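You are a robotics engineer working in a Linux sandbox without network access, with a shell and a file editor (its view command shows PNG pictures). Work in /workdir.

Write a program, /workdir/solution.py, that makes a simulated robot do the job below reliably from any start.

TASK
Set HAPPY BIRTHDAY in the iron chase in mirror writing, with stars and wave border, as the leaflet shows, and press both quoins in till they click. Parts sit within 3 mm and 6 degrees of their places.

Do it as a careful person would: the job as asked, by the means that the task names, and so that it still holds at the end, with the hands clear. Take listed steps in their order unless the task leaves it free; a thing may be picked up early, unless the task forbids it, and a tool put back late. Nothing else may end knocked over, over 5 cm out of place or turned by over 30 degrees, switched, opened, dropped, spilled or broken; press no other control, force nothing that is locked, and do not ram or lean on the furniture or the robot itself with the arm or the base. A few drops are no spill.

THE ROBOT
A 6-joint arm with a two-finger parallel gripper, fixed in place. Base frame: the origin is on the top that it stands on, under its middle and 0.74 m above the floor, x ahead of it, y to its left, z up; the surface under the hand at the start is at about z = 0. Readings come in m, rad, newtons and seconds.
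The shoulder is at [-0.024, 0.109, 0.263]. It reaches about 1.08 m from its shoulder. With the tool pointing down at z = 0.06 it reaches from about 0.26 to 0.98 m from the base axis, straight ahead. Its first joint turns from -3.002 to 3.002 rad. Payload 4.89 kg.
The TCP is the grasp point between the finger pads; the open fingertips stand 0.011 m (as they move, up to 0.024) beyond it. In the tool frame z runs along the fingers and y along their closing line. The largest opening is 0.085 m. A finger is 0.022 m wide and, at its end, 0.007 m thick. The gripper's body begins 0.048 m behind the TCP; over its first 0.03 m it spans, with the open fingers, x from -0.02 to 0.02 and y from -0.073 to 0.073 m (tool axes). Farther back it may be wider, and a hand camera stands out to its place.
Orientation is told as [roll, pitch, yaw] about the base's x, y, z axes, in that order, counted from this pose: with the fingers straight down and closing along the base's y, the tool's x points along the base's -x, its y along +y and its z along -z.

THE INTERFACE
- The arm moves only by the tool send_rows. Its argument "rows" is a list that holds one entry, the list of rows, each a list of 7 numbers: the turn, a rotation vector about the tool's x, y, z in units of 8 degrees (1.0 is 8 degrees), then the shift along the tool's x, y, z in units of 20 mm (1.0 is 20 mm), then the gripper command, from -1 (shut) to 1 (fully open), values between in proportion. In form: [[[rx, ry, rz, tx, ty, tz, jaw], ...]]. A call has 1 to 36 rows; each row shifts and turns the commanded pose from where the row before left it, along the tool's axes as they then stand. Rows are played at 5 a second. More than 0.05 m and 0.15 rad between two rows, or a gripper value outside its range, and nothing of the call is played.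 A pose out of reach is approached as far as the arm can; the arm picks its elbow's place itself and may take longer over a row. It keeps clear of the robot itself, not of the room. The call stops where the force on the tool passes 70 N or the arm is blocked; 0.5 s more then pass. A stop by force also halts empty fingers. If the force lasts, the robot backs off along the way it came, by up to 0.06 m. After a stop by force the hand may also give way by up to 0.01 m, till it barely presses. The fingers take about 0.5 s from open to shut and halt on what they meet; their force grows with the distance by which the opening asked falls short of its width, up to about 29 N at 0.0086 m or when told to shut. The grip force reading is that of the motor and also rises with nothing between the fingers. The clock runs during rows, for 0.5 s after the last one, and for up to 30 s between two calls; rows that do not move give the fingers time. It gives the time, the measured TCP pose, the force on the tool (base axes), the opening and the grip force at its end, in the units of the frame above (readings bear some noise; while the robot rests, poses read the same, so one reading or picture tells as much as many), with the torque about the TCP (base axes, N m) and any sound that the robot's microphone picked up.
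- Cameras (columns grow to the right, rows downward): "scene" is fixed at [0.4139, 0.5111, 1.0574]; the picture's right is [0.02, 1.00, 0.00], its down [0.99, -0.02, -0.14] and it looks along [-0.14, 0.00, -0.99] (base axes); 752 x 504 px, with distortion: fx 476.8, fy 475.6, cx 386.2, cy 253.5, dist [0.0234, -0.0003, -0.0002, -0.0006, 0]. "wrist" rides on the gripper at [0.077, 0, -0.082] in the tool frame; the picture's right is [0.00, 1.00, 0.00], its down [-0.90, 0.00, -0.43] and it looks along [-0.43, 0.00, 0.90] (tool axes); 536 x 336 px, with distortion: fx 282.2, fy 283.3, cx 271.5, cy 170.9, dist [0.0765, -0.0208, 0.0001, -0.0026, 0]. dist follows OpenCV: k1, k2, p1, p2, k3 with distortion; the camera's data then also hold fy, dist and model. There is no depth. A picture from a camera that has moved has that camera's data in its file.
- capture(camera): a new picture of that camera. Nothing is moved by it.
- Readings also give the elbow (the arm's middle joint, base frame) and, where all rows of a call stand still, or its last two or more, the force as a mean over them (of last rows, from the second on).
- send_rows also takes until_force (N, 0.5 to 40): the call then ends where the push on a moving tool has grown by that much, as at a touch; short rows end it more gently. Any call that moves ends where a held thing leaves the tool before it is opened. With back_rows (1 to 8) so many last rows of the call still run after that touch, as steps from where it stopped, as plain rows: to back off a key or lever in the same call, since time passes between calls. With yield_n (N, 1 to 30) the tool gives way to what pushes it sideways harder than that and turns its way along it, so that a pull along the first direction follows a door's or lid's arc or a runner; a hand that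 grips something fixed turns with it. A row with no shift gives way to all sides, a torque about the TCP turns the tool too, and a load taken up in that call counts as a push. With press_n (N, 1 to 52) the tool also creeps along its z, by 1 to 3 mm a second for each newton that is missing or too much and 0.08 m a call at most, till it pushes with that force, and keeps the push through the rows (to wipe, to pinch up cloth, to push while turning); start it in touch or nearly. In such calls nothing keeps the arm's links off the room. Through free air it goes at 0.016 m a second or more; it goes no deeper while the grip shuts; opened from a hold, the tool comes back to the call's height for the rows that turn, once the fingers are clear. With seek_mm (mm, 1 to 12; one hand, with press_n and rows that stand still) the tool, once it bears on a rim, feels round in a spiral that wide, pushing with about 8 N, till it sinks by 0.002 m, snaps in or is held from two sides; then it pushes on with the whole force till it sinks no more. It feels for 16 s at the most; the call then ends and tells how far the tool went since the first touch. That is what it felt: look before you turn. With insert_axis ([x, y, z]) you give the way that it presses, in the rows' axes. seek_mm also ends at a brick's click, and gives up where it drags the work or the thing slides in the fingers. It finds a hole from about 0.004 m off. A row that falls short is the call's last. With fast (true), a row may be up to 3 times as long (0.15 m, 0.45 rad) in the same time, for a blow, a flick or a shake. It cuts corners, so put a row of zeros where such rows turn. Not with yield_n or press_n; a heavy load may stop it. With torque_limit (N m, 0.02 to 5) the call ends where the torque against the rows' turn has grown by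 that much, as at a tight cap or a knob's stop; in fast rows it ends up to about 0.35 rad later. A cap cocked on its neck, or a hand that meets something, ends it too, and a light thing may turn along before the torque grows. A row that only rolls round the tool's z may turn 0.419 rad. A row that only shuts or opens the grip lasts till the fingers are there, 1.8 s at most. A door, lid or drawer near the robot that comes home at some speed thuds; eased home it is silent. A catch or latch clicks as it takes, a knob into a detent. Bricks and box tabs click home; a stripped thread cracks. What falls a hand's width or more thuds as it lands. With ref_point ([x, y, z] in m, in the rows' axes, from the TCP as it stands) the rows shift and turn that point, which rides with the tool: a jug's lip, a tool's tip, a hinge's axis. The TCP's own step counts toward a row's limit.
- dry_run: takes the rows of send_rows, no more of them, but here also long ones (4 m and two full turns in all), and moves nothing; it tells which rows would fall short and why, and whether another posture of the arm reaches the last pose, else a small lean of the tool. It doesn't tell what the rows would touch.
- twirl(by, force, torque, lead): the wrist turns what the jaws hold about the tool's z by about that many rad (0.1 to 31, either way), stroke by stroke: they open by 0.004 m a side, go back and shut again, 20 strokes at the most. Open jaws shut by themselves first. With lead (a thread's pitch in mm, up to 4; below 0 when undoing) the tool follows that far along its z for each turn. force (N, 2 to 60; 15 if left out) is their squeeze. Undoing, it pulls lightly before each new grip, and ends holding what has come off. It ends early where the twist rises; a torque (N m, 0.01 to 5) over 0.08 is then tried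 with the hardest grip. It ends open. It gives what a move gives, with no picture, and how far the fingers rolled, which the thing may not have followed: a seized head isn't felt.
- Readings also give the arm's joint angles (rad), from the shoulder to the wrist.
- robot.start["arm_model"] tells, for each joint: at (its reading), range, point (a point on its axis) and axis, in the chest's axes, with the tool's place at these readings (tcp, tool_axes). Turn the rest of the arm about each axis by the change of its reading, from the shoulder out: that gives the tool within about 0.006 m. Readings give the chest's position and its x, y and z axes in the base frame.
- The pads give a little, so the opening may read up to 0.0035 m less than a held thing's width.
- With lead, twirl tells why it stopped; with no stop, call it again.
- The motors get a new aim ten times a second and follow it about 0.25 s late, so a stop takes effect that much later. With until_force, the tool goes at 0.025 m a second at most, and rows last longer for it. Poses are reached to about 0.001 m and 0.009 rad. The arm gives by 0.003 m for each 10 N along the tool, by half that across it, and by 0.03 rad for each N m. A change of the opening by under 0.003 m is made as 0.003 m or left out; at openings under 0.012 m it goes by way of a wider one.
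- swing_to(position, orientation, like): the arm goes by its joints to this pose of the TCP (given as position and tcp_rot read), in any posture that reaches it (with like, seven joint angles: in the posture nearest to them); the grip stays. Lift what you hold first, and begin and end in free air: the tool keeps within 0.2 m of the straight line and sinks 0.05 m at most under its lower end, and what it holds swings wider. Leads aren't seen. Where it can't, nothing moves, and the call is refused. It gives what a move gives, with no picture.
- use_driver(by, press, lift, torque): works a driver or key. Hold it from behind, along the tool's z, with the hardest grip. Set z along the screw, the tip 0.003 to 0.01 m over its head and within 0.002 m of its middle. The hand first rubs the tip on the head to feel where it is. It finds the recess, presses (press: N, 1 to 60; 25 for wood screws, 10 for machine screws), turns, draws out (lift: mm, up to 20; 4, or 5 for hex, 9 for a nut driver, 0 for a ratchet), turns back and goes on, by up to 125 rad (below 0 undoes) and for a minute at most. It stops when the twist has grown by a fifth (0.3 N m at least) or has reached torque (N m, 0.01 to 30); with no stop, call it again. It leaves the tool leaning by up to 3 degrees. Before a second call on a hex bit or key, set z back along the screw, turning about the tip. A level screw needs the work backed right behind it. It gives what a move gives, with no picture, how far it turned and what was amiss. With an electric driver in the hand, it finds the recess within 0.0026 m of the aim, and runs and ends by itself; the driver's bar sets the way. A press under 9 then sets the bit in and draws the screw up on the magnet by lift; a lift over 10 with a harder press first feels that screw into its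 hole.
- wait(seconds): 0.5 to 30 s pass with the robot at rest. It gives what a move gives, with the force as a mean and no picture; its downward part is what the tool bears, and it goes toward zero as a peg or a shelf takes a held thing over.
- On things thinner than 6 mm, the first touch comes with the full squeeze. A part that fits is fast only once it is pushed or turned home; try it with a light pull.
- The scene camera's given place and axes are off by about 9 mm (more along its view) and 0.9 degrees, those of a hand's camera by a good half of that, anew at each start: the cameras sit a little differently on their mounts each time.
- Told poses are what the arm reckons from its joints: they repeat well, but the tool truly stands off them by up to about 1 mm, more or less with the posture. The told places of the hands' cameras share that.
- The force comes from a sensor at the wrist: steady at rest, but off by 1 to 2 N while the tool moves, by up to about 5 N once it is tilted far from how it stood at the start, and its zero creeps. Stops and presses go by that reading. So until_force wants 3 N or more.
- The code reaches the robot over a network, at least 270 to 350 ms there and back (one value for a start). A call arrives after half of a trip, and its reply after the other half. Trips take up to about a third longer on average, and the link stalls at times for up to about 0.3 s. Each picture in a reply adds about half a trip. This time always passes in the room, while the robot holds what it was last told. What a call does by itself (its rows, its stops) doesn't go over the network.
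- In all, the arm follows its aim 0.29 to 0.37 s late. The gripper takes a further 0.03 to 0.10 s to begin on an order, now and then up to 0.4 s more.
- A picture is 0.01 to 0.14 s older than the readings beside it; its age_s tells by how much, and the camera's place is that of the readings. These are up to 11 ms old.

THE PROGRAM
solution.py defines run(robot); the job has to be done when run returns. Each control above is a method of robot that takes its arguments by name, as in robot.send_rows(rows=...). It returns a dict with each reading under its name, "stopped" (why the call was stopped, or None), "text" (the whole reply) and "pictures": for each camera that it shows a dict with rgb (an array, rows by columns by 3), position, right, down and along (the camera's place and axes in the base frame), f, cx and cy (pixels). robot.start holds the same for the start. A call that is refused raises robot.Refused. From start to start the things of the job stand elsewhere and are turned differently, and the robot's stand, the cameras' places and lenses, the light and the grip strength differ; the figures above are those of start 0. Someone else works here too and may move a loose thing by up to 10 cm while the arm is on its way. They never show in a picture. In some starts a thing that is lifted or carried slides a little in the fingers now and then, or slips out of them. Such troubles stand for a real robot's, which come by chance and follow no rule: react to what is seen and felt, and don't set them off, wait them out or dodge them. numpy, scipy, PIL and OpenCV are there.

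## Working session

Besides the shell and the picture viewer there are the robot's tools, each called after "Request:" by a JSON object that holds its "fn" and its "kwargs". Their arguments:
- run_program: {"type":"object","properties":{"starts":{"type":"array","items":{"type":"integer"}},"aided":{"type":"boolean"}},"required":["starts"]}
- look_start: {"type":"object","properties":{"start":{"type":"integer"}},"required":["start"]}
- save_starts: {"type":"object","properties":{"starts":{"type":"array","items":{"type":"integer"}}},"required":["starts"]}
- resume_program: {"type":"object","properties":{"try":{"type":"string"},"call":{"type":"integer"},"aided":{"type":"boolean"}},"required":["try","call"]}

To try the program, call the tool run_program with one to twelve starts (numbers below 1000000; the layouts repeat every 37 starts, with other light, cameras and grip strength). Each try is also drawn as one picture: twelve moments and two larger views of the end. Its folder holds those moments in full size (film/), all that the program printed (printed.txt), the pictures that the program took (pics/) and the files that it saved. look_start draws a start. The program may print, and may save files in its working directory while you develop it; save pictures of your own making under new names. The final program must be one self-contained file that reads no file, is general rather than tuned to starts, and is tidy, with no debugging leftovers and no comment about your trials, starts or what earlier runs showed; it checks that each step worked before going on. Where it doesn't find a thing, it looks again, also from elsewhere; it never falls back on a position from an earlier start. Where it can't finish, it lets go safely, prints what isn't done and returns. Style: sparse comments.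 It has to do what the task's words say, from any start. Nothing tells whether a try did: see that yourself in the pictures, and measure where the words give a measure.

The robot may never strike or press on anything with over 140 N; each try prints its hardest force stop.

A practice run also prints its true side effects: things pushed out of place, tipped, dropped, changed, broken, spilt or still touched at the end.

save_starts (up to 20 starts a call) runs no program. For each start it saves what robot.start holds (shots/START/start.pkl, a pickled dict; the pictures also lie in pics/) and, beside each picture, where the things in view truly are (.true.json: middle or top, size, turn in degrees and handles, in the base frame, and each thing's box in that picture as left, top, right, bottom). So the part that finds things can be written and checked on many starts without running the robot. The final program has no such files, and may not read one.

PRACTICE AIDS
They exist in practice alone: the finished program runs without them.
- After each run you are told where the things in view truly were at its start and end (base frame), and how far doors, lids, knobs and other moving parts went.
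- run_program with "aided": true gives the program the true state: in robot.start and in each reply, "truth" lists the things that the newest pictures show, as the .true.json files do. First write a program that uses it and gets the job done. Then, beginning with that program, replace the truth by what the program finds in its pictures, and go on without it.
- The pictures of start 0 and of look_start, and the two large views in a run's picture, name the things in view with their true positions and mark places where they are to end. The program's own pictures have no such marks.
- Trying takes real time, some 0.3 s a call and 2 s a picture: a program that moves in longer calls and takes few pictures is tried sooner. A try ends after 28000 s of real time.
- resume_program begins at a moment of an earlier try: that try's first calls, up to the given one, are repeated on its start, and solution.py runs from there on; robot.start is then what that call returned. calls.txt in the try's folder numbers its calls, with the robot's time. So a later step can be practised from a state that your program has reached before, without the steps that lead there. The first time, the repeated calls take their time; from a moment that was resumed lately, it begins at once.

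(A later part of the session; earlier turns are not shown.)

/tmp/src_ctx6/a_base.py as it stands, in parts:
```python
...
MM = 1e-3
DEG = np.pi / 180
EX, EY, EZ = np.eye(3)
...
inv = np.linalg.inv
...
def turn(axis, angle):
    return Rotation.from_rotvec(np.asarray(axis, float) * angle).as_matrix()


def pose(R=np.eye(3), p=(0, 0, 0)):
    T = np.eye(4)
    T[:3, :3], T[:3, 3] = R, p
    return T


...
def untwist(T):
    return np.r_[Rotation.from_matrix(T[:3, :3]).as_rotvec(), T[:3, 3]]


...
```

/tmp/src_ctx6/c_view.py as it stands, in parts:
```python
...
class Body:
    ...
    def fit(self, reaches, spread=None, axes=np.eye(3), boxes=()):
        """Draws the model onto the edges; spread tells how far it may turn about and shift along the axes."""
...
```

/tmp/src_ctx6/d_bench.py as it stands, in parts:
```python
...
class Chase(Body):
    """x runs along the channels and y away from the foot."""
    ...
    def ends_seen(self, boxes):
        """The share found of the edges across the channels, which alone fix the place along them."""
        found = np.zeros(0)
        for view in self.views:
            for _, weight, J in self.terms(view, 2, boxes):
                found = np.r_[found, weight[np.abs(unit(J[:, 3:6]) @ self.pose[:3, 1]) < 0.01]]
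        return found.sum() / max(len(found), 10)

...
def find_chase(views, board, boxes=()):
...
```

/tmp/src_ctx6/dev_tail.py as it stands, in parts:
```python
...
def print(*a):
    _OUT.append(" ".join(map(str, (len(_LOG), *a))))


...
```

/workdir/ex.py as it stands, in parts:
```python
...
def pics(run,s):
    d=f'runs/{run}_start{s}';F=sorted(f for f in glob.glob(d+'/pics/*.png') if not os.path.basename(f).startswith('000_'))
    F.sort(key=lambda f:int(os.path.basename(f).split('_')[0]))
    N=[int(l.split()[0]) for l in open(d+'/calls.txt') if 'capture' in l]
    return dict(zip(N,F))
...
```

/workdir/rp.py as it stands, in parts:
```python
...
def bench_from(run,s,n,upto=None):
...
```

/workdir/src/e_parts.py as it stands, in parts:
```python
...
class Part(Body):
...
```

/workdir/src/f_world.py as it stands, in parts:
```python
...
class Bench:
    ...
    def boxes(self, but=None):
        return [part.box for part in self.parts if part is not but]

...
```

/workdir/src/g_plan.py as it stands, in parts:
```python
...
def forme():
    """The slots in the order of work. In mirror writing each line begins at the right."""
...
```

```bash
cd /workdir && cat rp.py ex.py t19.py tr.sh sh.py calls.py; ls runs; ls runs/017_start6; grep -n "chase\|trouble\|Looking" runs/017_start6/out.txt | head -80
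```

```text
# replay of a logged run: feeds logged replies to the current code until a call differs / index n
exec(open('/workdir/ex.py').read())
import builtins
def log(*a): pass
class Stop(Exception): pass
class Replay:
    class Refused(Exception): pass
    def __init__(s,run,st,n):
        s.start,s.L=rl(run,st); s.i=0; s.n=n
    def __getattr__(s,name):
        def call(**k):
            if s.i>=s.n: raise Stop()
            n,kk,r=s.L[s.i]
            if n!=name: print('DIFF',s.i,n,name); raise Stop()
            if n=='send_rows' and (np.shape(k['rows'])!=np.shape(kk['rows']) or np.abs(np.array(k['rows'])-kk['rows']).max()>0.05): print('DIFF rows',s.i); raise Stop()
            s.i+=1; return r
        return call
def replay(run,st,n):
    r=Replay(run,st,n); job=Compositor(r)
    try: job.work()
    except Stop: pass
    return job,r
def keep(job,name):
    job.arm.robot=None
    pickle.dump(job,open('/tmp/'+name+'.pkl','wb'))
class Dummy:
    class Refused(Exception): pass
    def __init__(s,st): s.start=st
def bench_from(run,s,n,upto=None):
    st=pickle.load(open(f'shots/{s%37}/start.pkl','rb'));arm=Arm(Dummy(st));b=Bench(arm)
    P={k:picture(f) for k,f in pics(run,s).items() if k<=n}
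    b.board=Board(find_board(P[1]))
    def view(p):
        t=View(p,b.optics).told@inv(b.mount);return View(p,b.optics,(t,0.085))
    b.all={k:view(p) for k,p in P.items() if k>1};b.view=view
    V=b.views=[v for k,v in b.all.items() if k<=(upto or n)]
    b.board.views=V
    learn_colours(V,b.optics,b.board.pose)
    calibrate(V,b.optics,[b.board],(40,40,40,30,30,20,20,12,12,8,8,5))
    b.chase=find_chase(V,b.board.pose)
    calibrate(V,b.optics,[b.board,b.chase],(6,5,4,3,3,2,2))
    arm.room=room_boxes(b.board.pose,find_leaflet(V,b.board.pose));b.surveyed=True
    return b
import sys,glob,os,time
os.chdir('/workdir')
exec(''.join(open('src/'+f).read() for f in sorted(os.listdir('src')) if f[1]=='_'))
import pickle
from mont import mont
def save(n,im): cv2.imwrite('v/'+n+'.png',np.ascontiguousarray(im[...,::-1]) if im.ndim==3 else im)
def load(s,run='010'): return pickle.load(open(f'runs/{run}_start{s}/log.pkl','rb'))
S10=(2,4,5,6,8,22,25,31)
def tool_of(state): return pose(Rotation.from_euler("xyz", state["tcp_rot"]).as_matrix() @ DOWN, state["position"])
def yaw(T): return np.degrees(np.arctan2(T[1,0],T[0,0]))
np.set_printoptions(precision=3,suppress=True,linewidth=150)
def overlay(v,body,size=None,scale=2,name=None):
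    im=v.rgb if name is None else np.dstack([cv2.normalize(getattr(v,name),None,0,255,cv2.NORM_MINMAX).astype(np.uint8)]*3)
    im=cv2.resize(im,None,fx=scale,fy=scale,interpolation=cv2.INTER_CUBIC)
    for b in body if isinstance(body,list) else [body]:
        for o in ([b.kind.outline]+([b.kind.glyph] if b.kind.glyph else []) if hasattr(b,'kind') else [b.OUTLINE]+([b.RIMS] if hasattr(b,'RIMS') else [])):
            P,_,_=o.visible(b.pose,v)
            for u in (v.project(P)+.5)*scale-.5:cv2.circle(im,tuple(u.round().astype(int)),0,(0,255,0),-1)
    if size:
        c=(v.project(b.place)*scale).astype(int);im=cv2.getRectSubPix(im,(size[0]*scale,size[1]*scale),(float(c[0]),float(c[1])))
    return im
import json
def pics(run,s):
    d=f'runs/{run}_start{s}';F=sorted(f for f in glob.glob(d+'/pics/*.png') if not os.path.basename(f).startswith('000_'))
    F.sort(key=lambda f:int(os.path.basename(f).split('_')[0]))
    N=[int(l.split()[0]) for l in open(d+'/calls.txt') if 'capture' in l]
    return dict(zip(N,F))
def picture(f): return dict(json.load(open(f[:-3]+'json')),rgb=cv2.imread(f)[...,::-1].copy())
def rl(run,s):
    st,L=pickle.load(open(f'runs/{run}_start{s}/log.pkl','rb'));P=pics(run,s)
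    for i,(n,k,r) in enumerate(L):
        if n=='capture':r['pictures'][k['camera']]['rgb']=cv2.imread(P[i+1])[...,::-1].copy()
    return st,L
def view_at(L,i,o):
    a=[r for n,k,r in L[:i] if 'position' in r][-1]
    return View(L[i][2]['pictures']['wrist'],o,(tool_of(a),a['opening']))
exec(open('/workdir/rp.py').read())
def bar(x, y):
    inside = (np.abs(x) < 0.074) & (np.abs(y) < 0.006)
    fringe = (np.abs(x) < 0.095) & (np.abs(y) < 0.025) & ((np.abs(x) > 0.085) | (np.abs(y) > 0.018))
    return inside / inside.sum() - 0.3 * fringe / fringe.sum()
for a in sys.argv[1:]:
    run,s=a.split('/');s=int(s)
    K=sorted(pics(run,s));b=bench_from(run,s,K[20])
    pickle.dump((b.board.pose,b.chase.pose,b.arm.room,b.optics,K[20]),open(f'/tmp/b_{run}_{s}.pkl','wb'))
    P,tr=b.traces(b.views,[]);res=[]
    raw=pattern_search([(tr,bar)],b.STEP,.1,np.arange(0,180,3)*DEG)[0][0]
    tr=cv2.morphologyEx(np.float32(tr),cv2.MORPH_CLOSE,np.ones((4,4)))
    for k in range(2):
        sc,an,cell=pattern_search([(tr,bar)],b.STEP,.1,np.arange(0,180,3)*DEG)[0]
        V=best_views(b.views,P[cell],());p=b.identify(V,P[cell],heading_of(b.board.pose)+an,True)
        res.append((round(float(sc),2),len(V),p and (p.note[0],round(float(p.likeness()),2),tuple(map(int,p.up)),(apply(inv(p.pose),P[cell])[:2]*1e3).round().tolist())))
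        T=pose(turn(EZ,heading_of(b.board.pose)+an),P[cell]);tr[box_distance((T,np.array([.085,.02,.05])),P)<0]=0
    print(a,round(raw,2),res,flush=True)
#!/bin/bash
# troubles of a run
r=$1; shift
for d in runs/${r}_start*; do echo "== $d"; [ -f $d/out.txt ] && grep -h "Looking again\|SLID\|MISREAD\|ASKEW\|SHUN\|BACK OUT\|Trying\|shove\|short\|Traceback\|Not done\|^[0-9]* time" $d/out.txt | cut -c1-120 | awk '{k=$0; sub(/^[0-9]+ /,"",k); c[k]++; if(c[k]==1){o[++n]=k}; f[k]=f[k]","$1} END{for(i=1;i<=n;i++)print substr(f[o[i]],2,40),"|",o[i]}'; done
# sh.py run start call... -> v/m.png
exec(open('/workdir/ex.py').read())
run,s=sys.argv[1:3];P=pics(run,s);K=[]
for a in sys.argv[3:]:
    if '-' in a: lo,hi=map(int,a.split('-'));K+=[k for k in P if lo<=k<=hi]
    else: K.append(min(P,key=lambda k:abs(k-int(a))))
ims=[]
for k in K:
    im=cv2.resize(cv2.imread(P[k]),(536,336));cv2.putText(im,str(k),(5,20),0,.7,(0,0,255),2);ims.append(im)
n=3 if len(ims)>4 else 2
while len(ims)%n:ims.append(ims[0]*0)
cv2.imwrite('v/m.png',np.vstack([np.hstack(ims[i:i+n]) for i in range(0,len(ims),n)]));print(K)
import sys,pickle,numpy as np
run,s,a,b=sys.argv[1:5]
st,L=pickle.load(open(f'runs/{run}_start{s}/log.pkl','rb'))
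np.set_printoptions(precision=3,suppress=True,linewidth=200)
for i in range(int(a),int(b)+1):
    n,k,r=L[i-1]
    if n=='capture':print(i,'capture');continue
    print(i,len(k['rows'][0]),{x:y for x,y in k.items() if x!='rows'},np.array(r['position']),np.array(r['tcp_rot']),'F',np.array(r['force']),'M',np.array(r['moment']),r['opening'],r['grip_force'],str(r['stopped'])[:50],r.get('heard') or '')
002_start1
004_start0
005_start0
006_start0
007_start1
007_start15
007_start2
007_start22
007_start25
007_start31
007_start36
007_start4
007_start5
007_start6
007_start8
007_start9
008_start22
009_start22
010_start2
010_start22
010_start25
010_start31
010_start4
010_start5
010_start6
010_start8
011_start0
011_start3
012_start3
013_start0
013_start15
013_start2
013_start22
013_start25
013_start27
013_start31
013_start34
013_start4
013_start5
013_start6
013_start8
014_start6
015_start8
016_start25
017_start13
017_start15
017_start2
017_start25
017_start27
017_start28
017_start31
017_start36
017_start45
017_start59
017_start6
017_start9
calls.txt
film
film.png
log.pkl
out.txt
pics
printed.txt
solution.py
25:73 chase [78.8 43.2] [ 7.5 -1.2  0.5 -1.1 -0.2  0.5]
33:87 chase [45.8 38.1] [-24.1   8.2  -7.9  -0.3   0.8  -1.1]
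43:104 chase [75.9 84.1] [20.1 -0.9 -2.6  0.4 -0.5  1.3]
51:118 chase [76.3 87.1] [-1.5  2.8 -0.2  0.6 -0.3 -0.1]
59:132 chase [57.  81.2] [ -4.7   5.7 -14.5   1.6   1.1   0.2]
70:149 chase [49.9 60.8] [ 3.1  2.4 -5.6  0.1 -0.   0.3]
80:166 chase [55.  62.5] [ -1.9 -11.1   1.1   0.7  -0.3  -0.4]
91:183 chase [44.3 46.7] [-0.1 11.2 -4.1 -0.3  0.7  0.9]
100:199 chase [50.3 52.1] [ 2.5 -1.2 -5.1  0.2  0.3 -0.3]
115:228 chase [74.2 77.4] [18.9  9.5  0.4  0.1 -0.7  0.2]
123:242 chase [66.3 88. ] [ 1.8  1.3 -0.3  0.5 -0.3  0.1]
132:259 chase [60.2 75.8] [ 0.7 -2.3  1.3 -0.8 -0.   0.4]
145:286 chase [48.4 71.7] [ 2.2 -0.4 -0.7 -0.4 -0.2  0.3]
153:300 chase [40.7 67.6] [ 2.9 -4.3  1.3  0.4 -0.5 -0.5]
167:332 chase [62.2 61.9] [-6.5 -5.3 -1.9  0.1  0.1 -0.8]
188:411 Looking again: a part is not where it was put down
189:411 trouble 1022.30 
261:546 Looking again: the fingers met something
262:546 trouble 1461.80 
285:562 chase [37.4 13.8] [ 9.7 -2.4 -3.8  1.7 -0.2  0.8]
288:566 chase [36.6 28.4] [ 1.3 -4.9 -9.3  1.8 -0.4 -0.5]
291:570 chase [41.  14.8] [ 5.6 -3.1 -2.8  1.  -0.9 -1.3]
293:572 Looking again: '*' does not go into its channel
294:572 trouble 1530.50 
320:594 chase [50.8 21.7] [-4.9  1.4  7.8  0.1 -0.7  0.3]
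323:598 chase [42.4 27.9] [ 2.6 -1.7  1.3  0.7 -1.  -0.8]
326:602 chase [50.5 28.2] [-6.1  0.  -4.4  0.6 -0.3 -0.5]
328:604 Looking again: '*' does not go into its channel
329:604 trouble 1602.40 
351:666 Looking again: the fingers met something
352:666 trouble 1740.20 
373:702 Looking again: the fingers met something
374:702 trouble 1829.20 
395:738 Looking again: the fingers met something
396:738 trouble 1922.60 
417:774 Looking again: the fingers met something
418:774 trouble 2015.30 
```

```bash
cd /workdir && sed -n 172,215p runs/017_start6/out.txt | cut -c1-220; python3 calls.py 017 6 360 412 | cut -c1-200
```

```text
340 seated Y True <Y e0.89 L0.98 v1 > [-0.5  2.8 -3.6 -0.4  0.3 -0.3] [68.1 61.3]
340 shove <wave e0.35 L0.32 v4 sure flat [0.48, 0.48, 0.35, 0.24]> [    0. -1000.    -0.] [-180.8  162.     4. ]
343 pushed False [-0.9 57.6 -0.3]
361 shove <wave e0.35 L0.48 v4 sure [0.59, 0.52, 0.37, 0.32]> [ -4.3 996.  -89.1] [-229.8  161.4    4.1]
364 pushed False [-0.3 37.3 -0. ]
384 shift <wave e0.51 L0.54 v4 sure flat [0.55, 0.41, 0.36, 0.29]> [    0. -1000.    -0.] [-258.7  162.     4. ] lean 0.94 0.34 to [1000.    0.    0.] [-90.   90.   82.5] 
387 confirm wave True <wave e0.00 L0.00 v1 flat > [  0.  -21.6  -0.    1.6   0.   -0.3]
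389 grip 21.1m 23.0m [ 2.   2.1  0.1  0.7  0.1 -1.4]
392 inspect True <wave e0.00 L0.00 v1 > [  0.3 -27.    1.    0.2  -0.2   0.3]
396 staged <wave e0.51 L0.00 v4 sure flat [0.55, 0.41, 0.36, 0.29]> [1000.    0.    0.] [ 3.   2.4 -3.2  3.2 -0.4 -0.3]
396 shift <wave e0.51 L0.00 v4 sure flat [0.55, 0.41, 0.36, 0.29]> [1000.    0.    0.] [-89.5  90.   82.5] lean 0.87 0.50 to [   0.    0. 1000.] [-240.   -0.   16.] 
398 confirm wave True <wave e0.77 L0.95 v1 flat > [-43.1   0.    0.    0.   -0.6   2.2]
400 grip 16.7m 17.0m [-4.4 -0.4 -0.6 -0.1 -0.6  0.2]
402 short [-0.2 18.2  0.1  3.  -0.4  4.2]
405 inspect False <wave e0.01 L-0.09 v1 > [ -0.  -44.3   0.   -0.5  -0.2  -0.2]
411 staged None None [-2.  -5.8  5.3  1.8  0.6  2.5]
411 Looking again: a part is not where it was put down
411 trouble 1022.30 
422 closely * [False] <* e0.02 L-0.28 v1 > [-4.  32.  -4.4 -1.9 -0.7  1. ]
424 closely * [False, False] <* e0.01 L-0.46 v1 > [-5.6 32.8 -7.4 -1.4  0.3  1.1]
426 closely * [False, False, False] <* e0.01 L-0.40 v1 > [-8.2 32.2  6.1 -3.   1.3  0.8]
428 closely H [False] <H e0.33 L0.41 v1 > [-16.5 -25.1  -4.6  -3.8  -2.4   2.6]
430 closely H [False, False] <H e0.31 L0.10 v1 > [-13.4 -26.9   5.2  -3.9  -2.3   0.5]
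432 closely H [False, False, False] <H e0.29 L0.51 v1 > [-19.8 -28.1   4.6  -4.   -0.5   3.3]
434 closely A [False] <A e0.21 L0.22 v1 > [-29.3 -38.1   7.5  -3.1  -2.    0.9]
436 closely A [False, False] <A e0.18 L0.05 v1 > [-26.1 -38.7   9.9  -2.7  -1.2   0.8]
438 closely A [False, False, False] <A e0.08 L0.13 v1 > [-29.3 -35.  -20.2  -0.7  -1.4   1.5]
440 closely P [False] <P e0.15 L0.04 v1 > [-6.2 10.4 -1.5  1.2 -1.4 -0.1]
442 closely P [False, False] <P e0.11 L-0.15 v1 > [-12.7  11.1  -2.2   0.3   0.6  -0.8]
444 closely P [False, False, False] <P e0.20 L0.08 v1 > [-12.    9.2 -14.5   1.4   0.3  -0.8]
446 closely P [False] <P e0.14 L0.06 v1 > [-3.4 18.3 17.9  1.3 -1.   0.3]
448 closely P [False, False] <P e0.12 L-0.15 v1 > [ -3.2  21.5 -40.   -0.2   1.7   1. ]
450 closely P [False, False, False] <P e0.15 L0.21 v1 > [-7.6 13.1  8.8 -1.  -0.3  1. ]
452 closely Y [False] <Y e0.10 L0.09 v1 > [ 9.7 -5.9  5.5 -4.8  1.2 -0.7]
454 closely Y [False, False] <Y e0.01 L-0.30 v1 > [11.3 -4.  -5.1 -1.4 -0.  -0.7]
456 closely Y [False, False, False] <Y e0.03 L-0.17 v1 > [  9.9  -2.3 -21.1  -2.3  -0.8   0.2]
458 closely * [False] <* e0.03 L0.49 v1 > [  0.8 -12.4   5.4  -1.4   1.3   0.9]
460 closely * [False, False] <* e0.11 L0.32 v1 > [  7.4 -10.5 -14.5  -2.6   0.6   1. ]
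462 closely * [False, False, False] <* e0.06 L0.57 v1 > [-0.2 -7.3 15.4 -2.5 -1.   1.6]
464 closely B [False] <B e0.11 L0.08 v1 > [-1.8  4.1  8.3 -3.4  1.3  0.3]
466 closely B [False, False] <B e0.01 L-0.10 v1 > [ 0.9  4.1 13.  -2.2 -0.1 -0.6]
468 closely B [False, False, False] <B e0.13 L0.06 v1 > [ -2.3   5.5 -19.9  -3.5   1.3   0.1]
470 closely I [False] <I e0.13 L0.29 v1 > [ 9.1  2.4 39.7  1.   1.9 -1.7]
472 closely I [False, False] <I e0.03 L-0.07 v1 > [11.5  1.3  2.6  1.4  0.2 -2.1]
360 15 {} [ 0.467 -0.378  0.099] [-0.036 -0.389  1.567] F [ 0.2 -0.1 -0.3] M [0.02 0.01 0.04] 0.0851 0.1 None 
361 capture
362 5 {} [ 0.433 -0.429  0.075] [-0.52   0.     1.578] F [0.2 1.5 0.3] M [-0.31 -0.03 -0.14] 0.0 21.0 None 
363 11 {'until_force': 6} [ 0.461 -0.428  0.027] [-0.52   0.     1.576] F [0.5 1.3 0.6] M [-0.29  0.01 -0.12] 0.0 20.2 None 
364 8 {'until_force': 6} [ 0.46  -0.391  0.027] [-0.52   0.     1.576] F [0.3 1.  0.2] M [-0.26 -0.03 -0.12] 0.0 20.9 None 
365 1 {} [ 0.461 -0.395  0.027] [-0.52   0.     1.576] F [0.2 1.2 0.6] M [-0.27 -0.01 -0.14] 0.0 20.1 None 
366 4 {} [ 0.433 -0.395  0.075] [-0.52   0.     1.576] F [ 0.   1.2 -0.1] M [-0.26 -0.09 -0.14] 0.0 20.2 None 
367 12 {} [ 0.488 -0.265  0.154] [-0.002  0.445  1.049] F [-2.2 -1.   0.2] M [ 0.14 -0.35  0.16] 0.0847 0.0 None 
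368 capture
369 28 {} [ 0.442 -0.312  0.154] [ 0.     0.445 -2.62 ] F [1.  1.3 0.1] M [-0.25  0.08 -0.07] 0.0847 0.1 None 
370 capture
371 24 {} [ 0.242 -0.527  0.153] [0.007 0.44  0.262] F [-1.2 -1.1  0.2] M [ 0.19 -0.17  0.06] 0.0847 0.0 None 
372 capture
373 27 {} [ 0.176 -0.527  0.154] [-0.003  0.447  2.873] F [0.2 0.9 0. ] M [-0.23 -0.05 -0.1 ] 0.0847 0.0 None 
374 capture
375 9 {} [ 0.437 -0.308  0.105] [ 0.     0.442 -2.88 ] F [ 0.2  0.6 -0.1] M [-0.19 -0.07 -0.07] 0.0847 0.0 None 
376 capture
377 20 {} [ 0.421 -0.318  0.096] [ 0.398 -0.297 -0.489] F [0.8 1.5 0.4] M [-0.3   0.07 -0.11] 0.0847 0.0 None 
378 capture
379 26 {} [ 0.499 -0.307  0.106] [-0.128 -0.169 -2.897] F [-0.8 -0.8  0.3] M [ 0.13 -0.15  0.01] 0.0847 0.0 None 
380 capture
381 10 {} [ 0.462 -0.254  0.098] [ 0.208 -0.366 -1.824] F [-1.2 -0.1  0.1] M [-0.07 -0.25  0.09] 0.0847 0.0 None 
382 capture
383 20 {} [ 0.47  -0.784  0.085] [ 0.002  0.447 -3.142] F [0.5 1.  0. ] M [-0.26 -0.02 -0.1 ] 0.0847 0.1 None 
384 capture
385 36 {} [ 0.474 -0.292  0.182] [ 0.036 -0.337  1.428] F [ 0.5 -0.5  0.2] M [0.06 0.04 0.03] 0.0356 0.1 None 
386 4 {} [ 0.472 -0.276  0.092] [ 0.002 -0.351  1.576] F [ 0.2 -0.4  0.4] M [0.02 0.01 0.02] 0.0356 0.1 None 
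387 capture
388 13 {'until_force': 8} [ 0.471 -0.277  0.037] [ 0.    -0.349  1.602] F [ 0.4 -0.2  0.4] M [0.02 0.03 0.03] 0.0356 0.0 None 
389 2 {} [ 0.471 -0.278  0.038] [-0.002 -0.347  1.6  ] F [-0.1 -0.1  2.8] M [-0.03  0.01  0.  ] 0.0211 28.5 None 
390 4 {} [ 0.471 -0.277  0.091] [ 0.    -0.349  1.602] F [ 0.3 -0.2 -0.7] M [0.05 0.02 0.01] 0.0211 27.7 None 
391 29 {} [ 0.36  -0.541  0.08 ] [-0.012  1.223 -2.103] F [2.5 1.7 1.7] M [-0.4   0.23  0.17] 0.0211 28.0 None 
392 capture
393 12 {'until_force': 8} [ 0.387 -0.496  0.067] [-0.011  1.222 -2.1  ] F [2.  1.5 1.1] M [-0.34  0.15  0.11] 0.0211 27.6 None 
394 13 {'until_force': 3} [ 0.386 -0.496  0.064] [-0.007  1.225 -2.098] F [2.6 1.5 2.6] M [-0.3   0.14  0.15] 0.0211 28.2 stopped in row 7: the force on the tool changed by 
395 2 {} [ 0.386 -0.496  0.064] [-0.007  1.223 -2.098] F [2.4 1.1 1.8] M [-0.35  0.2   0.19] 0.0288 0.1 None 
396 4 {} [ 0.36  -0.541  0.082] [-0.009  1.223 -2.098] F [2.5 1.8 1.9] M [-0.37  0.21  0.13] 0.0293 0.0 None 
397 23 {} [ 0.363 -0.451  0.147] [ 0.004 -0.522 -0.525] F [-0.3  1.3  0.8] M [-0.26 -0.08 -0.09] 0.0288 0.1 None 
398 capture
399 12 {'until_force': 8} [ 0.386 -0.463  0.099] [ 0.003 -0.522 -0.565] F [-0.9  1.2  0.6] M [-0.26 -0.17 -0.06] 0.0288 0.0 None 
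400 2 {} [ 0.386 -0.463  0.099] [ 0.004 -0.524 -0.566] F [-0.8  1.4  1.1] M [-0.3  -0.17 -0.08] 0.0167 27.1 None 
401 4 {} [ 0.362 -0.449  0.146] [ 0.004 -0.522 -0.565] F [-0.6  1.1 -0.5] M [-0.26 -0.16 -0.09] 0.0167 28.2 None 
402 19 {} [ 0.31  -0.328  0.091] [ 0.     1.067 -1.571] F [ 2.9 15.1  7.8] M [0.02 0.09 0.33] 0.0172 27.9 None 
403 2 {} [ 0.31  -0.328  0.09 ] [-0.004  1.065 -1.574] F [ 2.5 14.7  6.5] M [0.05 0.1  0.28] 0.0172 27.7 None 
404 1 {} [ 0.311 -0.332  0.09 ] [-0.007  1.051 -1.577] F [ 2.8 14.7  4.8] M [0.27 0.13 0.29] 0.0172 27.7 None 
405 capture
406 11 {'until_force': 8} [ 0.311 -0.335  0.042] [-0.004  1.042 -1.569] F [ 2.6 11.1  3. ] M [-0.24  0.08  0.3 ] 0.0167 28.1 None 
407 13 {'until_force': 3} [ 0.311 -0.335  0.038] [-0.004  1.043 -1.569] F [2.  0.4 2.9] M [-0.18  0.09  0.23] 0.0167 27.9 stopped in row 6: the force on the tool changed by 
408 2 {} [ 0.311 -0.335  0.038] [-0.004  1.043 -1.569] F [1.8 0.2 1.8] M [-0.21  0.14  0.27] 0.0249 0.0 None 
409 4 {} [ 0.311 -0.335  0.093] [-0.004  1.043 -1.569] F [1.6 0.5 1.3] M [-0.16  0.13  0.22] 0.0249 0.1 None 
410 6 {} [ 0.33  -0.354  0.118] [-0.007  0.44  -1.049] F [-0.2 -0.3  0.4] M [ 0.05 -0.04  0.02] 0.0851 0.0 None 
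411 capture
412 4 {} [ 0.341 -0.374  0.167] [-0.009  0.436 -1.049] F [-0.6 -0.1  0.6] M [ 0.05 -0.07  0.01] 0.0851 0.0 None 
```

```bash
cd /workdir && python3 sh.py 017 6 398 405 411 414
```

```text
[398, 405, 411, 414]
```

View /workdir/v/m.png

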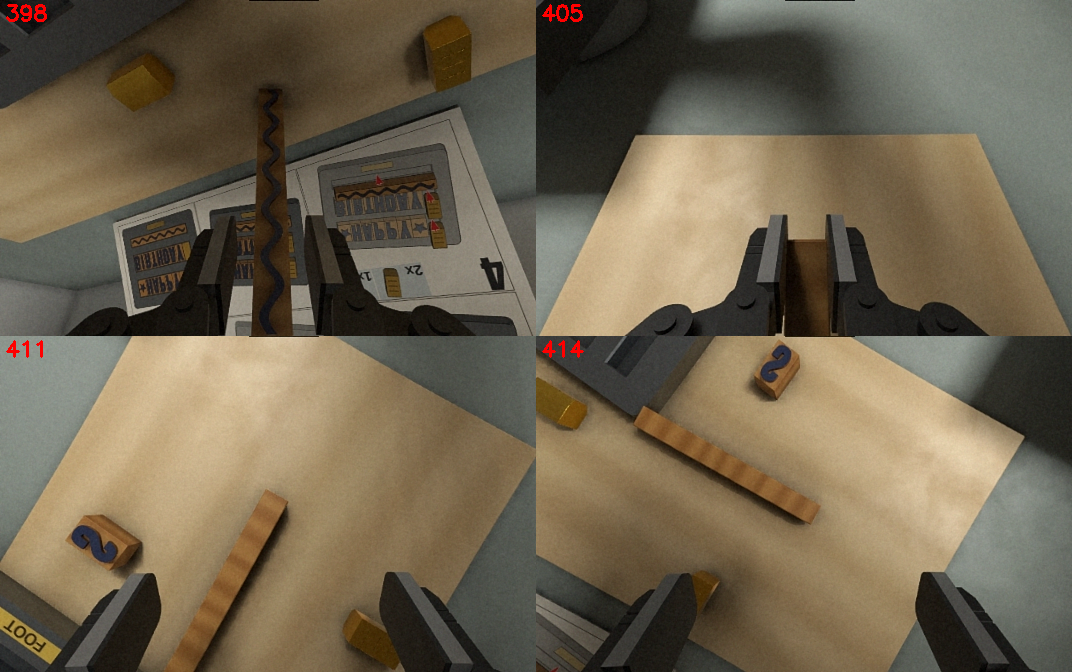

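```bash
cd /workdir && export OMP_NUM_THREADS=1 && cat > t20.py <<'EOF'
exec(open('/workdir/rp.py').read())
K=sorted(pics('017',6));b=bench_from('017',6,460,K[20])
old=b.chase.pose
slots=forme()
for s in slots[:15]: b.placed[s]=Part(s.kind,old@s.seat)
spread = (0.01, 0.01, 0.03, 0.004, 0.004, 0.002)
def show(n,c,boxes): print(n,round(c.edges,2),round(c.support),round(c.ends_seen(boxes),2),(untwist(inv(old)@c.pose)*1e3).round(1))
for ks in ([414,416,418,420],[422],[424],[428],[434],[340],[300]):
    V=[b.all[min(b.all,key=lambda k:abs(k-j))] for j in ks];boxes=b.boxes()
    print(ks)
    t=time.time();c=Chase(old,V).fit((8,6,4,3,2,2),spread,boxes=boxes);show('plain %.2f'%(time.time()-t),c,boxes)
    t=time.time();R=[]
    for x,y,a in [(0,0,3),(0,0,-3),(8,0,0),(-8,0,0),(0,8,0),(0,-8,0),(8,8,0),(-8,8,0),(8,-8,0),(-8,-8,0)]:
        R.append(Chase(old@pose(turn(EZ,a*DEG),(x*MM,y*MM,0)),V).fit((8,8,6,4,3,2,2),spread,boxes=boxes))
    for c in sorted(R,key=lambda c:-c.edges)[:3]:show('  multi %.2f'%(time.time()-t),c,boxes)
    t=time.time();c=find_chase(V,b.board.pose);show('  find %.2f'%(time.time()-t),c,());show('  find+',c.fit((4,3,2,2),spread,boxes=[(c.pose@inv(old)@T,h) for T,h in boxes]),boxes)
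EOF
python3 t20.py
```

```text
[414, 416, 418, 420]
plain 0.25 0.38 93 0.54 [  3.2  -9.9 -49.6   0.7  -3.3  -0.2]
  multi 2.97 0.74 107 0.72 [  2.8  -1.4 -52.6   1.5   9.8   0. ]
  multi 3.01 0.63 90 0.23 [  0.4 -12.6 -48.2  -2.7  10.    0.9]
  multi 3.05 0.58 88 0.1 [  5.3 -21.6 -45.9   6.2   9.7   1.7]
  find 3.58 0.6 123 0.55 [ -0.5 -21.  -46.5   1.2  10.1   1.1]
  find+ 0.57 122 0.67 [ -1.6  -6.9 -50.6   1.4  10.    0.2]
[422]
plain 0.06 0.33 16 0.24 [  4.4 -14.1 -28.    0.3  -0.8  -0.4]
  multi 0.68 0.64 45 0.06 [ 19.    3.5 -42.6  -8.8   9.2   1.3]
  multi 0.69 0.61 51 0.8 [  7.3 -16.6 -52.    1.3   9.6  -0.4]
  multi 0.70 0.54 46 0.11 [  9.6  -5.9 -38.6   6.1   8.6   0.6]
  find 2.78 0.29 15 0.24 [  -2.8    3.5 1628.9 -114.7   59.7   -0.5]
  find+ 0.3 16 0.04 [  -0.3    6.4 1626.5 -114.6   59.9   -0.3]
[424]
plain 0.06 0.42 32 0.4 [ 13.9 -11.8 -23.6   1.4  -2.2  -1.7]
  multi 0.67 0.76 52 0.07 [ 10.2   3.  -45.1  -7.9  -2.5  -4.2]
  multi 0.68 0.66 46 0.84 [  7.2 -12.  -52.7   1.1   9.9  -0.1]
  multi 0.69 0.65 47 0.64 [ 10.8   5.1 -47.1   1.5  -3.1  -3.5]
  find 2.81 0.35 11 0.41 [ -14.7  -87.5 1424.4 -120.8   12.1   -4.7]
  find+ 0.33 11 0.59 [ -18.7  -87.6 1435.2 -122.    11.8   -6.7]
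[428]
plain 0.06 0.2 9 0.74 [ 13.5  -5.2 -50.5   0.5   0.9   1.4]
  multi 0.73 0.66 38 0.79 [ 10.5  -4.9 -51.5   1.3   8.9   0.3]
  multi 0.74 0.62 37 0.03 [  9.4  -4.5 -50.9   6.    8.7   0.3]
  multi 0.75 0.59 28 0.02 [ 12.   -4.9 -52.1  -9.7   9.5   0.4]
  find 2.71 0.15 4 0.12 [-122.4   -4.6 1553.1  -92.8   40.9   -4.1]
  find+ 0.15 4 0.16 [-127.9   -5.8 1554.2  -92.9   41.2   -4.6]
[434]
plain 0.06 0.26 12 0.7 [ 22.1   3.7 -43.8  -0.    0.9   2.9]
  multi 0.72 0.7 43 0.8 [  9.7  -3.6 -52.1   1.2   9.2   0.4]
  multi 0.73 0.58 37 0.07 [  8.2   1.6 -47.9   4.6   8.8   0.7]
  multi 0.74 0.55 29 0.02 [ 22.3  -0.8 -50.1 -10.8   9.3   1. ]
  find 2.71 0.11 3 0.19 [ -12.2   27.6 1719.8 -110.1   42.5    3.1]
  find+ 0.11 3 0.05 [ -12.4   30.8 1719.6 -110.2   42.4    2.8]
[340]
plain 0.06 0.69 57 0.58 [ 5.1 -2.8 -1.8  0.9 -0.2  0.7]
  multi 0.77 0.72 57 0.33 [ 0.9 -3.4 -1.8  7.4 -0.1  0.8]
  multi 0.78 0.7 59 0.59 [ 4.  -3.1 -0.9  1.  -0.1  0.7]
  multi 0.79 0.68 57 0.58 [ 5.  -2.8 -2.   0.9 -0.2  0.7]
  find 2.73 0.68 74 0.54 [  3.  -14.8   2.6   0.9   0.1   1.4]
  find+ 0.77 65 0.57 [ 1.3 -9.   0.9  0.9  0.   1. ]
[300]
plain 0.04 0.41 46 0.67 [ 1.3 -3.7 -1.   0.9  0.1  0.5]
  multi 0.45 0.44 42 0.52 [ 8.9 -1.5 13.7  0.5  0.4  0.2]
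  multi 0.45 0.43 44 0.16 [ 1.7 -1.4 -1.8  7.2  0.   0.4]
  multi 0.46 0.41 46 0.37 [ 13.    9.9 -14.9   0.5  -0.7   0.3]
  find 1.62 0.13 4 0.25 [   35.7   -97.8 -3096.4    -2.5  -206.6    -2.3]
  find+ 0.11 3 0.23 [   36.5  -103.7 -3101.4    -1.9  -207.8    -3.4]
```

```bash
cd /workdir && for s in 36 25; do echo == $s; grep -h "brink\|sink\|seek\|slide\|level\|down\|seated\|Looking" runs/017_start$s/out.txt | cut -c1-130 | head -95; done
```

```text
== 36
70 brink False [-5.1 -0.3 14.6]
74 sink 4 True [-4.3  0.4 10.4] [0.9, -0.6, 1.1]
75 sink 8 True [-4.3 -0.1 10. ] [1.5, -0.9, 1.6]
76 seek stopped in row 3: it sank and bears agai [-3.9 -0.4  0.3]
78 slide True [-0.8 -0.3  1. ] [-1.8, -0.6, 0.1]
81 seated * True <* e0.57 L0.94 v1 > [ 12.9 -14.1  12.   -1.    0.4   0.9] [57.3 47.4]
89 brink False [-5.1  0.1 13.7]
91 sink 4 True [-5.2 -0.2 10.4] [0.8, -0.7, 0.6]
92 sink 8 True [-5.2 -0.6  9.6] [0.4, -1.1, -0.3]
93 seek None [-13.2  -0.5   0.6]
95 slide True [-13.3  -0.6   0.7] [-0.1, -1.3, 3.1]
96 slide True [-12.3  -0.6   0.3] [0.7, -1.7, 5.0]
99 seated H False <H e0.06 L-0.18 v1 > [ 2.5  1.8 10.   2.7 -0.1 -0.4] [65.1 74.5]
107 Looking again: 'H' does not sit in its place
120 brink True [-5.2  0.6 23. ]
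124 brink True [-5.1  0.9 22.8]
128 brink True [-4.2  0.7 22.4]
129 Looking again: 'H' does not go into its channel
162 brink True [-4.5  0.1 23.7]
166 brink True [-5.   0.3 23.8]
170 brink True [-5.5  0.1 22.9]
171 Looking again: 'H' does not go into its channel
198 brink True [-5.1  0.6 25.2]
202 brink True [-5.  -0.2 24. ]
206 brink True [-5.1 -0.2 23.6]
207 Looking again: 'H' does not go into its channel
234 brink True [-4.8  0.8 24.2]
238 brink True [-5.6  0.2 22.4]
242 brink True [-5.5  0.4 22.1]
243 Looking again: 'H' does not go into its channel
333 brink False [-4.8 -0.1 14.4]
334 sink 4 True [-4.8 -0.1 10.9] [0.5, 0.1, 0.8]
335 sink 8 True [-4.9 -0.4 10.3] [0.0, 0.1, 0.0]
336 seek None [-10.7  -1.2   1.1]
338 slide True [-12.7  -1.5   1. ] [1.6, 3.0, 2.7]
339 slide True [-11.7  -1.6   1.1] [1.7, 3.0, 3.0]
342 seated H False <H e0.25 L0.29 v1 > [-6.  -7.6  0.7 -3.5  0.1 -2.2] [48.5 75.1]
350 Looking again: 'H' does not sit in its place
414 brink False [-5.1  1.1 13.8]
418 sink 4 True [-4.5 -0.3 10.4] [-0.1, 0.2, 0.2]
419 sink 8 False [-4.5 -0.3  1.1] [-0.3, -1.6, 5.3]
421 slide True [-3.9 -0.3  1.1] [-0.1, -0.7, 3.1]
422 slide True [-0.5 -0.3  1. ] [-1.4, -0.4, 3.5]
425 seated H True <H e0.93 L0.98 v1 > [ -2.6 -16.8  12.1  -1.6   0.2  -0.7] [44.9 59.8]
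433 brink False [-5.1 -0.2 13.2]
434 sink 4 True [-4.9 -0.3  8.4] [0.3, 0.0, 1.6]
435 sink 8 True [-4.7 -0.7  8. ] [0.9, 0.0, 1.8]
436 seek stopped in row 3: it sank and bears agai [-4.9 -1.7 -2. ]
438 slide True [ 0.2 -1.6 -1.2] [-1.3, 0.4, 0.6]
441 seated A True <A e0.77 L0.98 v1 > [ -4.2 -29.1  11.1  -1.4  -0.5  -0.8] [51.9 57.6]
449 brink False [-4.4  0.2 13.7]
450 sink 4 True [-4.4 -0.3  8.1] [0.2, -0.5, 1.1]
451 sink 8 True [-4.4 -0.4  7.9] [0.6, 0.0, 1.2]
452 seek stopped in row 3: it sank and bears agai [-4.6 -1.1 -2. ]
454 slide True [-0.2 -1.  -1.3] [-2.1, 0.3, 0.7]
457 seated P True <P e0.91 L0.99 v1 > [ -1.3 -13.5  11.1  -2.1  -0.3  -1.4] [50.1 63.8]
465 brink False [-5.3 -0.2 14.5]
468 sink 4 True [-5.   0.2  0.3] [-0.2, 0.3, 1.3]
470 slide True [-0.1  0.1  1.2] [-2.1, 0.1, 0.3]
473 seated P True <P e0.86 L0.98 v1 > [-0.2 -3.  -3.  -0.5  0.4 -0.7] [57.7 86.8]
481 brink False [-4.6  0.2 14. ]
482 sink 4 True [-4.5  0.1 11.3] [0.2, -0.5, 0.8]
483 sink 8 False [-4.7  0.   1.8] [0.7, -4.9, 6.3]
485 slide True [-2.8 -0.2  1.9] [-0.3, -0.7, 1.0]
486 slide True [-0.7 -0.1  1.7] [-1.9, -1.0, 1.1]
489 seated Y True <Y e0.85 L0.98 v1 > [  5.9  -0.4 -13.4  -0.9   0.3  -0.1] [42.9 68.3]
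497 brink False [-4.5  0.6 14.7]
501 sink 4 True [-4.5  0.6 11.4] [0.4, -0.4, 0.7]
502 sink 8 True [-4.2  0.2 11. ] [0.7, -0.4, 1.0]
503 seek stopped in row 3: it sank and bears agai [-5.  -0.1  0.9]
505 slide True [-1.1 -0.1  2. ] [-2.2, 0.1, 0.0]
508 seated * True <* e0.69 L0.99 v1 > [-2.3  3.3 -7.7 -1.   0.1 -0.1] [51.  78.8]
516 brink False [-4.5  0.4 14.1]
520 sink 4 True [-4.1  0.2  8.6] [0.2, -0.4, -0.2]
521 sink 8 False [-5.   0.1 -0.9] [-0.4, -0.8, 3.0]
523 slide True [-0.   0.2 -0.3] [-1.1, -0.1, -0.0]
526 seated B True <B e0.71 L0.90 v1 > [ -5.3 -11.7   1.1   0.1   0.4  -0.5] [55.9 77.6]
547 brink False [-4.8 -0.  14.1]
548 sink 4 False [-4.3  0.3 -0.3] [-0.3, -0.3, 0.8]
550 slide True [0.3 0.2 1.1] [-1.4, 0.1, 0.2]
553 seated I True <I e0.81 L0.98 v1 > [ -0.5  -3.9 -16.9  -0.    0.3  -1.1] [53.9 57.9]
574 brink False [-4.8  0.6 14.7]
578 sink 4 False [-4.8  0.1 -0.7] [0.0, -0.5, 2.9]
580 slide True [ 0.2  0.  -0.6] [-1.6, 0.1, 0.3]
583 seated R True <R e0.74 L0.92 v1 > [ 4.1 -3.7 -7.   0.9  0.3  0.1] [64.1 76.9]
591 brink False [-5.1  0.4 13.2]
593 sink 4 False [-4.5 -0.2 -0. ] [-0.1, -0.3, 0.3]
595 slide True [ 0.1 -0.4  0.7] [-2.3, -0.4, -0.1]
598 seated T True <T e0.84 L0.92 v1 > [ 4.7 -2.4 -0.3  0.5  0.2 -0.3] [61.9 81.3]
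606 brink False [-4.8  0.4 13.7]
609 sink 4 False [-4.7  0.1 -0.9] [0.0, -1.0, 2.6]
611 slide True [ 0.8 -0.  -0.2] [-2.1, -0.4, 0.6]
614 seated H True <H e0.92 L0.98 v1 > [ -2.3 -18.4  -3.1   0.2   0.5  -0.7] [57.6 84.1]
618 Looking again: 'D' is not where it was
654 brink False [-4.8  0.  13.5]
== 25
74 brink False [-5.2  0.  14.2]
75 sink 4 True [-5.  -0.3 11.9] [0.5, -0.5, 0.6]
76 sink 8 True [-4.5 -0.9 11.3] [0.9, -0.6, 0.7]
77 seek stopped in row 3: it sank and bears agai [-5.4 -0.9  1.5]
79 slide True [-0.4 -1.3  2.4] [-1.8, -0.1, -0.2]
82 seated * True <* e0.54 L0.94 v1 > [15.2 -9.8 11.7  0.4  0.1  0.4] [60.6 74.9]
90 brink False [-5.4  0.2 13.7]
91 sink 4 True [-5.3  0.  12.2] [-0.3, -0.7, 0.0]
92 sink 8 True [-4.9 -0.5 11.6] [-0.2, -0.5, 0.9]
93 seek stopped in row 3: it sank and bears agai [-5.  -1.1  1.3]
95 slide True [ 0.3 -1.3  2.1] [-2.4, -0.1, -0.1]
98 seated H True <H e0.74 L0.88 v1 > [ 7.4  4.8  2.3 -0.3 -0.7 -1.3] [60.7 75.7]
106 brink False [-4.8  0.2 14.1]
107 sink 4 True [-4.5  0.2  9.9] [-0.3, -0.3, 0.6]
108 sink 8 True [-4.3  0.3  9.9] [-1.0, 0.1, 0.6]
109 seek stopped in row 3: it sank and bears agai [-4.1 -2.1 -1.2]
111 slide True [-0.7 -2.2 -0.3] [-2.2, 0.1, -0.5]
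114 seated A True <A e0.68 L0.91 v1 > [ 2.6  3.9  5.9  0.7 -0.5 -0.2] [66.2 78.5]
122 brink False [-5.2 -0.2 14.2]
123 sink 4 True [-5.3 -0.1  9.3] [0.1, 0.1, 1.1]
124 sink 8 True [-5.2 -0.   9.3] [0.1, -0.2, 1.3]
125 seek stopped in row 3: it sank and bears agai [-3.7 -2.2 -1.9]
127 slide True [-0.8 -2.3 -1.1] [-2.8, -0.3, -0.5]
130 seated P True <P e0.79 L0.95 v1 > [ 7.3  0.4 -6.8 -0.5 -0.8 -1.6] [63.  69.8]
138 brink False [-4.7  0.1 14. ]
139 sink 4 True [-4.7  0.2  8.6] [-0.1, -0.9, 1.0]
140 sink 8 True [-4.7  0.2  8.6] [-0.2, -0.7, 1.2]
141 seek stopped in row 3: it sank and bears agai [-4.3 -2.4 -2.5]
143 slide True [-3.7 -2.3 -1.9] [-2.0, -0.2, 0.5]
144 slide True [-3.5 -2.2 -1.8] [-3.2, -0.4, 0.6]
147 seated P True <P e0.78 L0.94 v1 > [ 7.  -6.8 -5.2 -2.4 -0.7 -0.9] [68.5 71.3]
155 brink False [-4.   0.2 13.8]
159 sink 4 True [-4.8 -0.5 10.8] [0.2, -1.0, 0.4]
160 sink 8 True [-4.6 -0.6 10. ] [0.1, -1.2, -0.1]
161 seek None [-13.8  -1.    0.8]
163 slide True [-13.8  -1.1   1. ] [0.5, -2.9, 3.1]
164 slide True [-13.4  -1.2   1. ] [0.4, -3.3, 3.1]
167 seated Y False <Y e0.11 L-0.20 v1 > [-5.3  1.4 -1.1 -4.5  0.2 -0.7] [54.2 72.7]
175 Looking again: 'Y' does not sit in its place
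209 brink False [-4.9 -0.2 14.4]
210 sink 4 True [-4.9 -0.4 10.2] [0.5, -1.0, -0.3]
211 sink 8 False [-4.9 -0.4  1. ] [0.3, -0.9, 2.8]
213 slide True [-1.  -0.4  1.2] [-1.9, -0.1, 0.2]
216 seated Y True <Y e0.85 L0.98 v1 > [  4.   -2.9 -16.5  -0.5   0.3  -0.4] [51.6 75.7]
237 brink False [-5.3 -0.  14. ]
238 sink 4 True [-5.2 -0.1 12.9] [-0.2, -1.2, 0.1]
239 sink 8 True [-5.  -0.5 12.6] [0.3, -1.2, 0.8]
240 seek stopped in row 3: it sank and bears agai [-5.5 -1.   2.4]
242 slide True [-2.  -0.9  3.3] [-2.9, -0.2, -0.6]
243 slide True [-1.6 -1.1  3.4] [-4.3, 0.3, 0.1]
246 seated * True <* e0.60 L0.95 v1 > [13.2  2.7  1.8 -1.8 -0.1  0.4] [63.7 43.8]
254 brink False [-4.5  0.1 14. ]
255 sink 4 True [-4.4 -0.2 11.2] [-0.4, -1.6, 1.0]
256 sink 8 True [-4.1 -0.6 10.8] [0.1, -1.5, 1.0]
257 seek stopped in row 3: it sank and bears agai [-3.9 -1.2  0.5]
259 slide True [-0.4 -1.1  1.4] [-2.3, -0.8, -0.4]
262 seated B True <B e0.60 L0.83 v1 > [ 8.4  0.3 10.4  1.4  0.   0.3] [64.4 82.1]
284 brink False [-4.5 -0.  14.5]
285 sink 4 True [-4.  -0.7  8.8] [0.3, -0.8, -0.4]
286 sink 8 True [-3.9 -0.7  8.7] [0.3, -0.5, -0.1]
287 seek stopped in row 3: it sank and bears agai [-5.2 -1.  -0.7]
289 slide True [ 0.6 -1.   0.1] [-1.7, -0.3, -0.0]
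292 seated I True <I e0.90 L0.99 v1 > [  3.7  -3.5 -14.6   0.1  -0.2  -1.1] [56.3 67.6]
313 brink False [-4.2 -0.4 13.8]
315 sink 4 True [-5.3 -0.2  9.7] [-0.7, -0.8, 0.2]
316 sink 8 True [-5.2 -1.   9.1] [-0.5, -0.4, 0.8]
317 seek stopped in row 3: it sank and bears agai [-5.5 -0.8 -0.4]
319 slide True [-0.1 -1.3  0.5] [-2.8, 0.2, -0.2]
322 seated R True <R e0.88 L0.94 v1 > [ 7.8  2.5  2.8  0.5  0.1 -0.3] [59.  80.4]
330 brink False [-5.3  0.2 14.1]
331 sink 4 True [-5.  -0.1  9.3] [-0.3, -0.8, 0.1]
332 sink 8 True [-4.8 -0.5  8.2] [-0.5, -1.7, -0.7]
333 seek None [-14.2  -0.7  -0.6]
335 slide True [-15.   -0.6  -0.7] [-1.5, -0.8, 3.0]
336 slide True [-14.7  -0.6  -0.7] [-0.6, -1.2, 2.8]
339 seated T False <T e0.03 L0.02 v1 > [-13.8  -0.3  -1.   -3.3  -0.1  -0.5] [53.6 70.7]
347 Looking again: 'T' does not sit in its place
360 Looking again: 'T' is not found
424 brink False [-5.  -0.2 14.1]
425 sink 4 True [-4.7 -0.3  9.5] [-0.6, -1.0, 1.1]
426 sink 8 False [-4.9 -0.6  0. ] [-0.7, -2.2, 4.5]
428 slide True [ 0.7 -0.5 -0. ] [-1.1, -0.4, 0.4]
431 seated T True <T e0.95 L0.99 v1 > [ -2.1  -3.5 -13.5   0.2   0.2  -0.2] [61.4 65.4]
439 brink False [-5.2 -0.4 13.7]
443 sink 4 True [-4.2  0.1  9.6] [-0.1, -0.6, 0.5]
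444 sink 8 True [-4.  -0.4  9.1] [0.3, -0.8, 0.4]
445 seek stopped in row 3: it sank and bears agai [-5.1 -0.7 -0.4]
447 slide True [-0.1 -0.6  0.2] [-2.3, 0.3, -0.2]
450 seated H True <H e0.89 L0.98 v1 > [ -1.  -24.5  -4.4   0.3   0.5  -0.7] [58.3 73.9]
458 brink False [-4.8 -0.4 14.5]
461 sink 4 True [-4.8  0.   9.7] [-0.2, -0.3, 0.9]
462 sink 8 True [-4.3 -0.4  9.2] [0.3, -0.5, 0.9]
463 seek stopped in row 3: it sank and bears agai [-5.  -0.5 -0.5]
465 slide True [-1.3 -0.7  0.2] [-2.7, -0.0, 0.7]
468 seated D True <D e0.57 L0.81 v1 > [ 3.3 10.  -1.5 -0.2  0.1 -0.1] [72.7 78.9]
```

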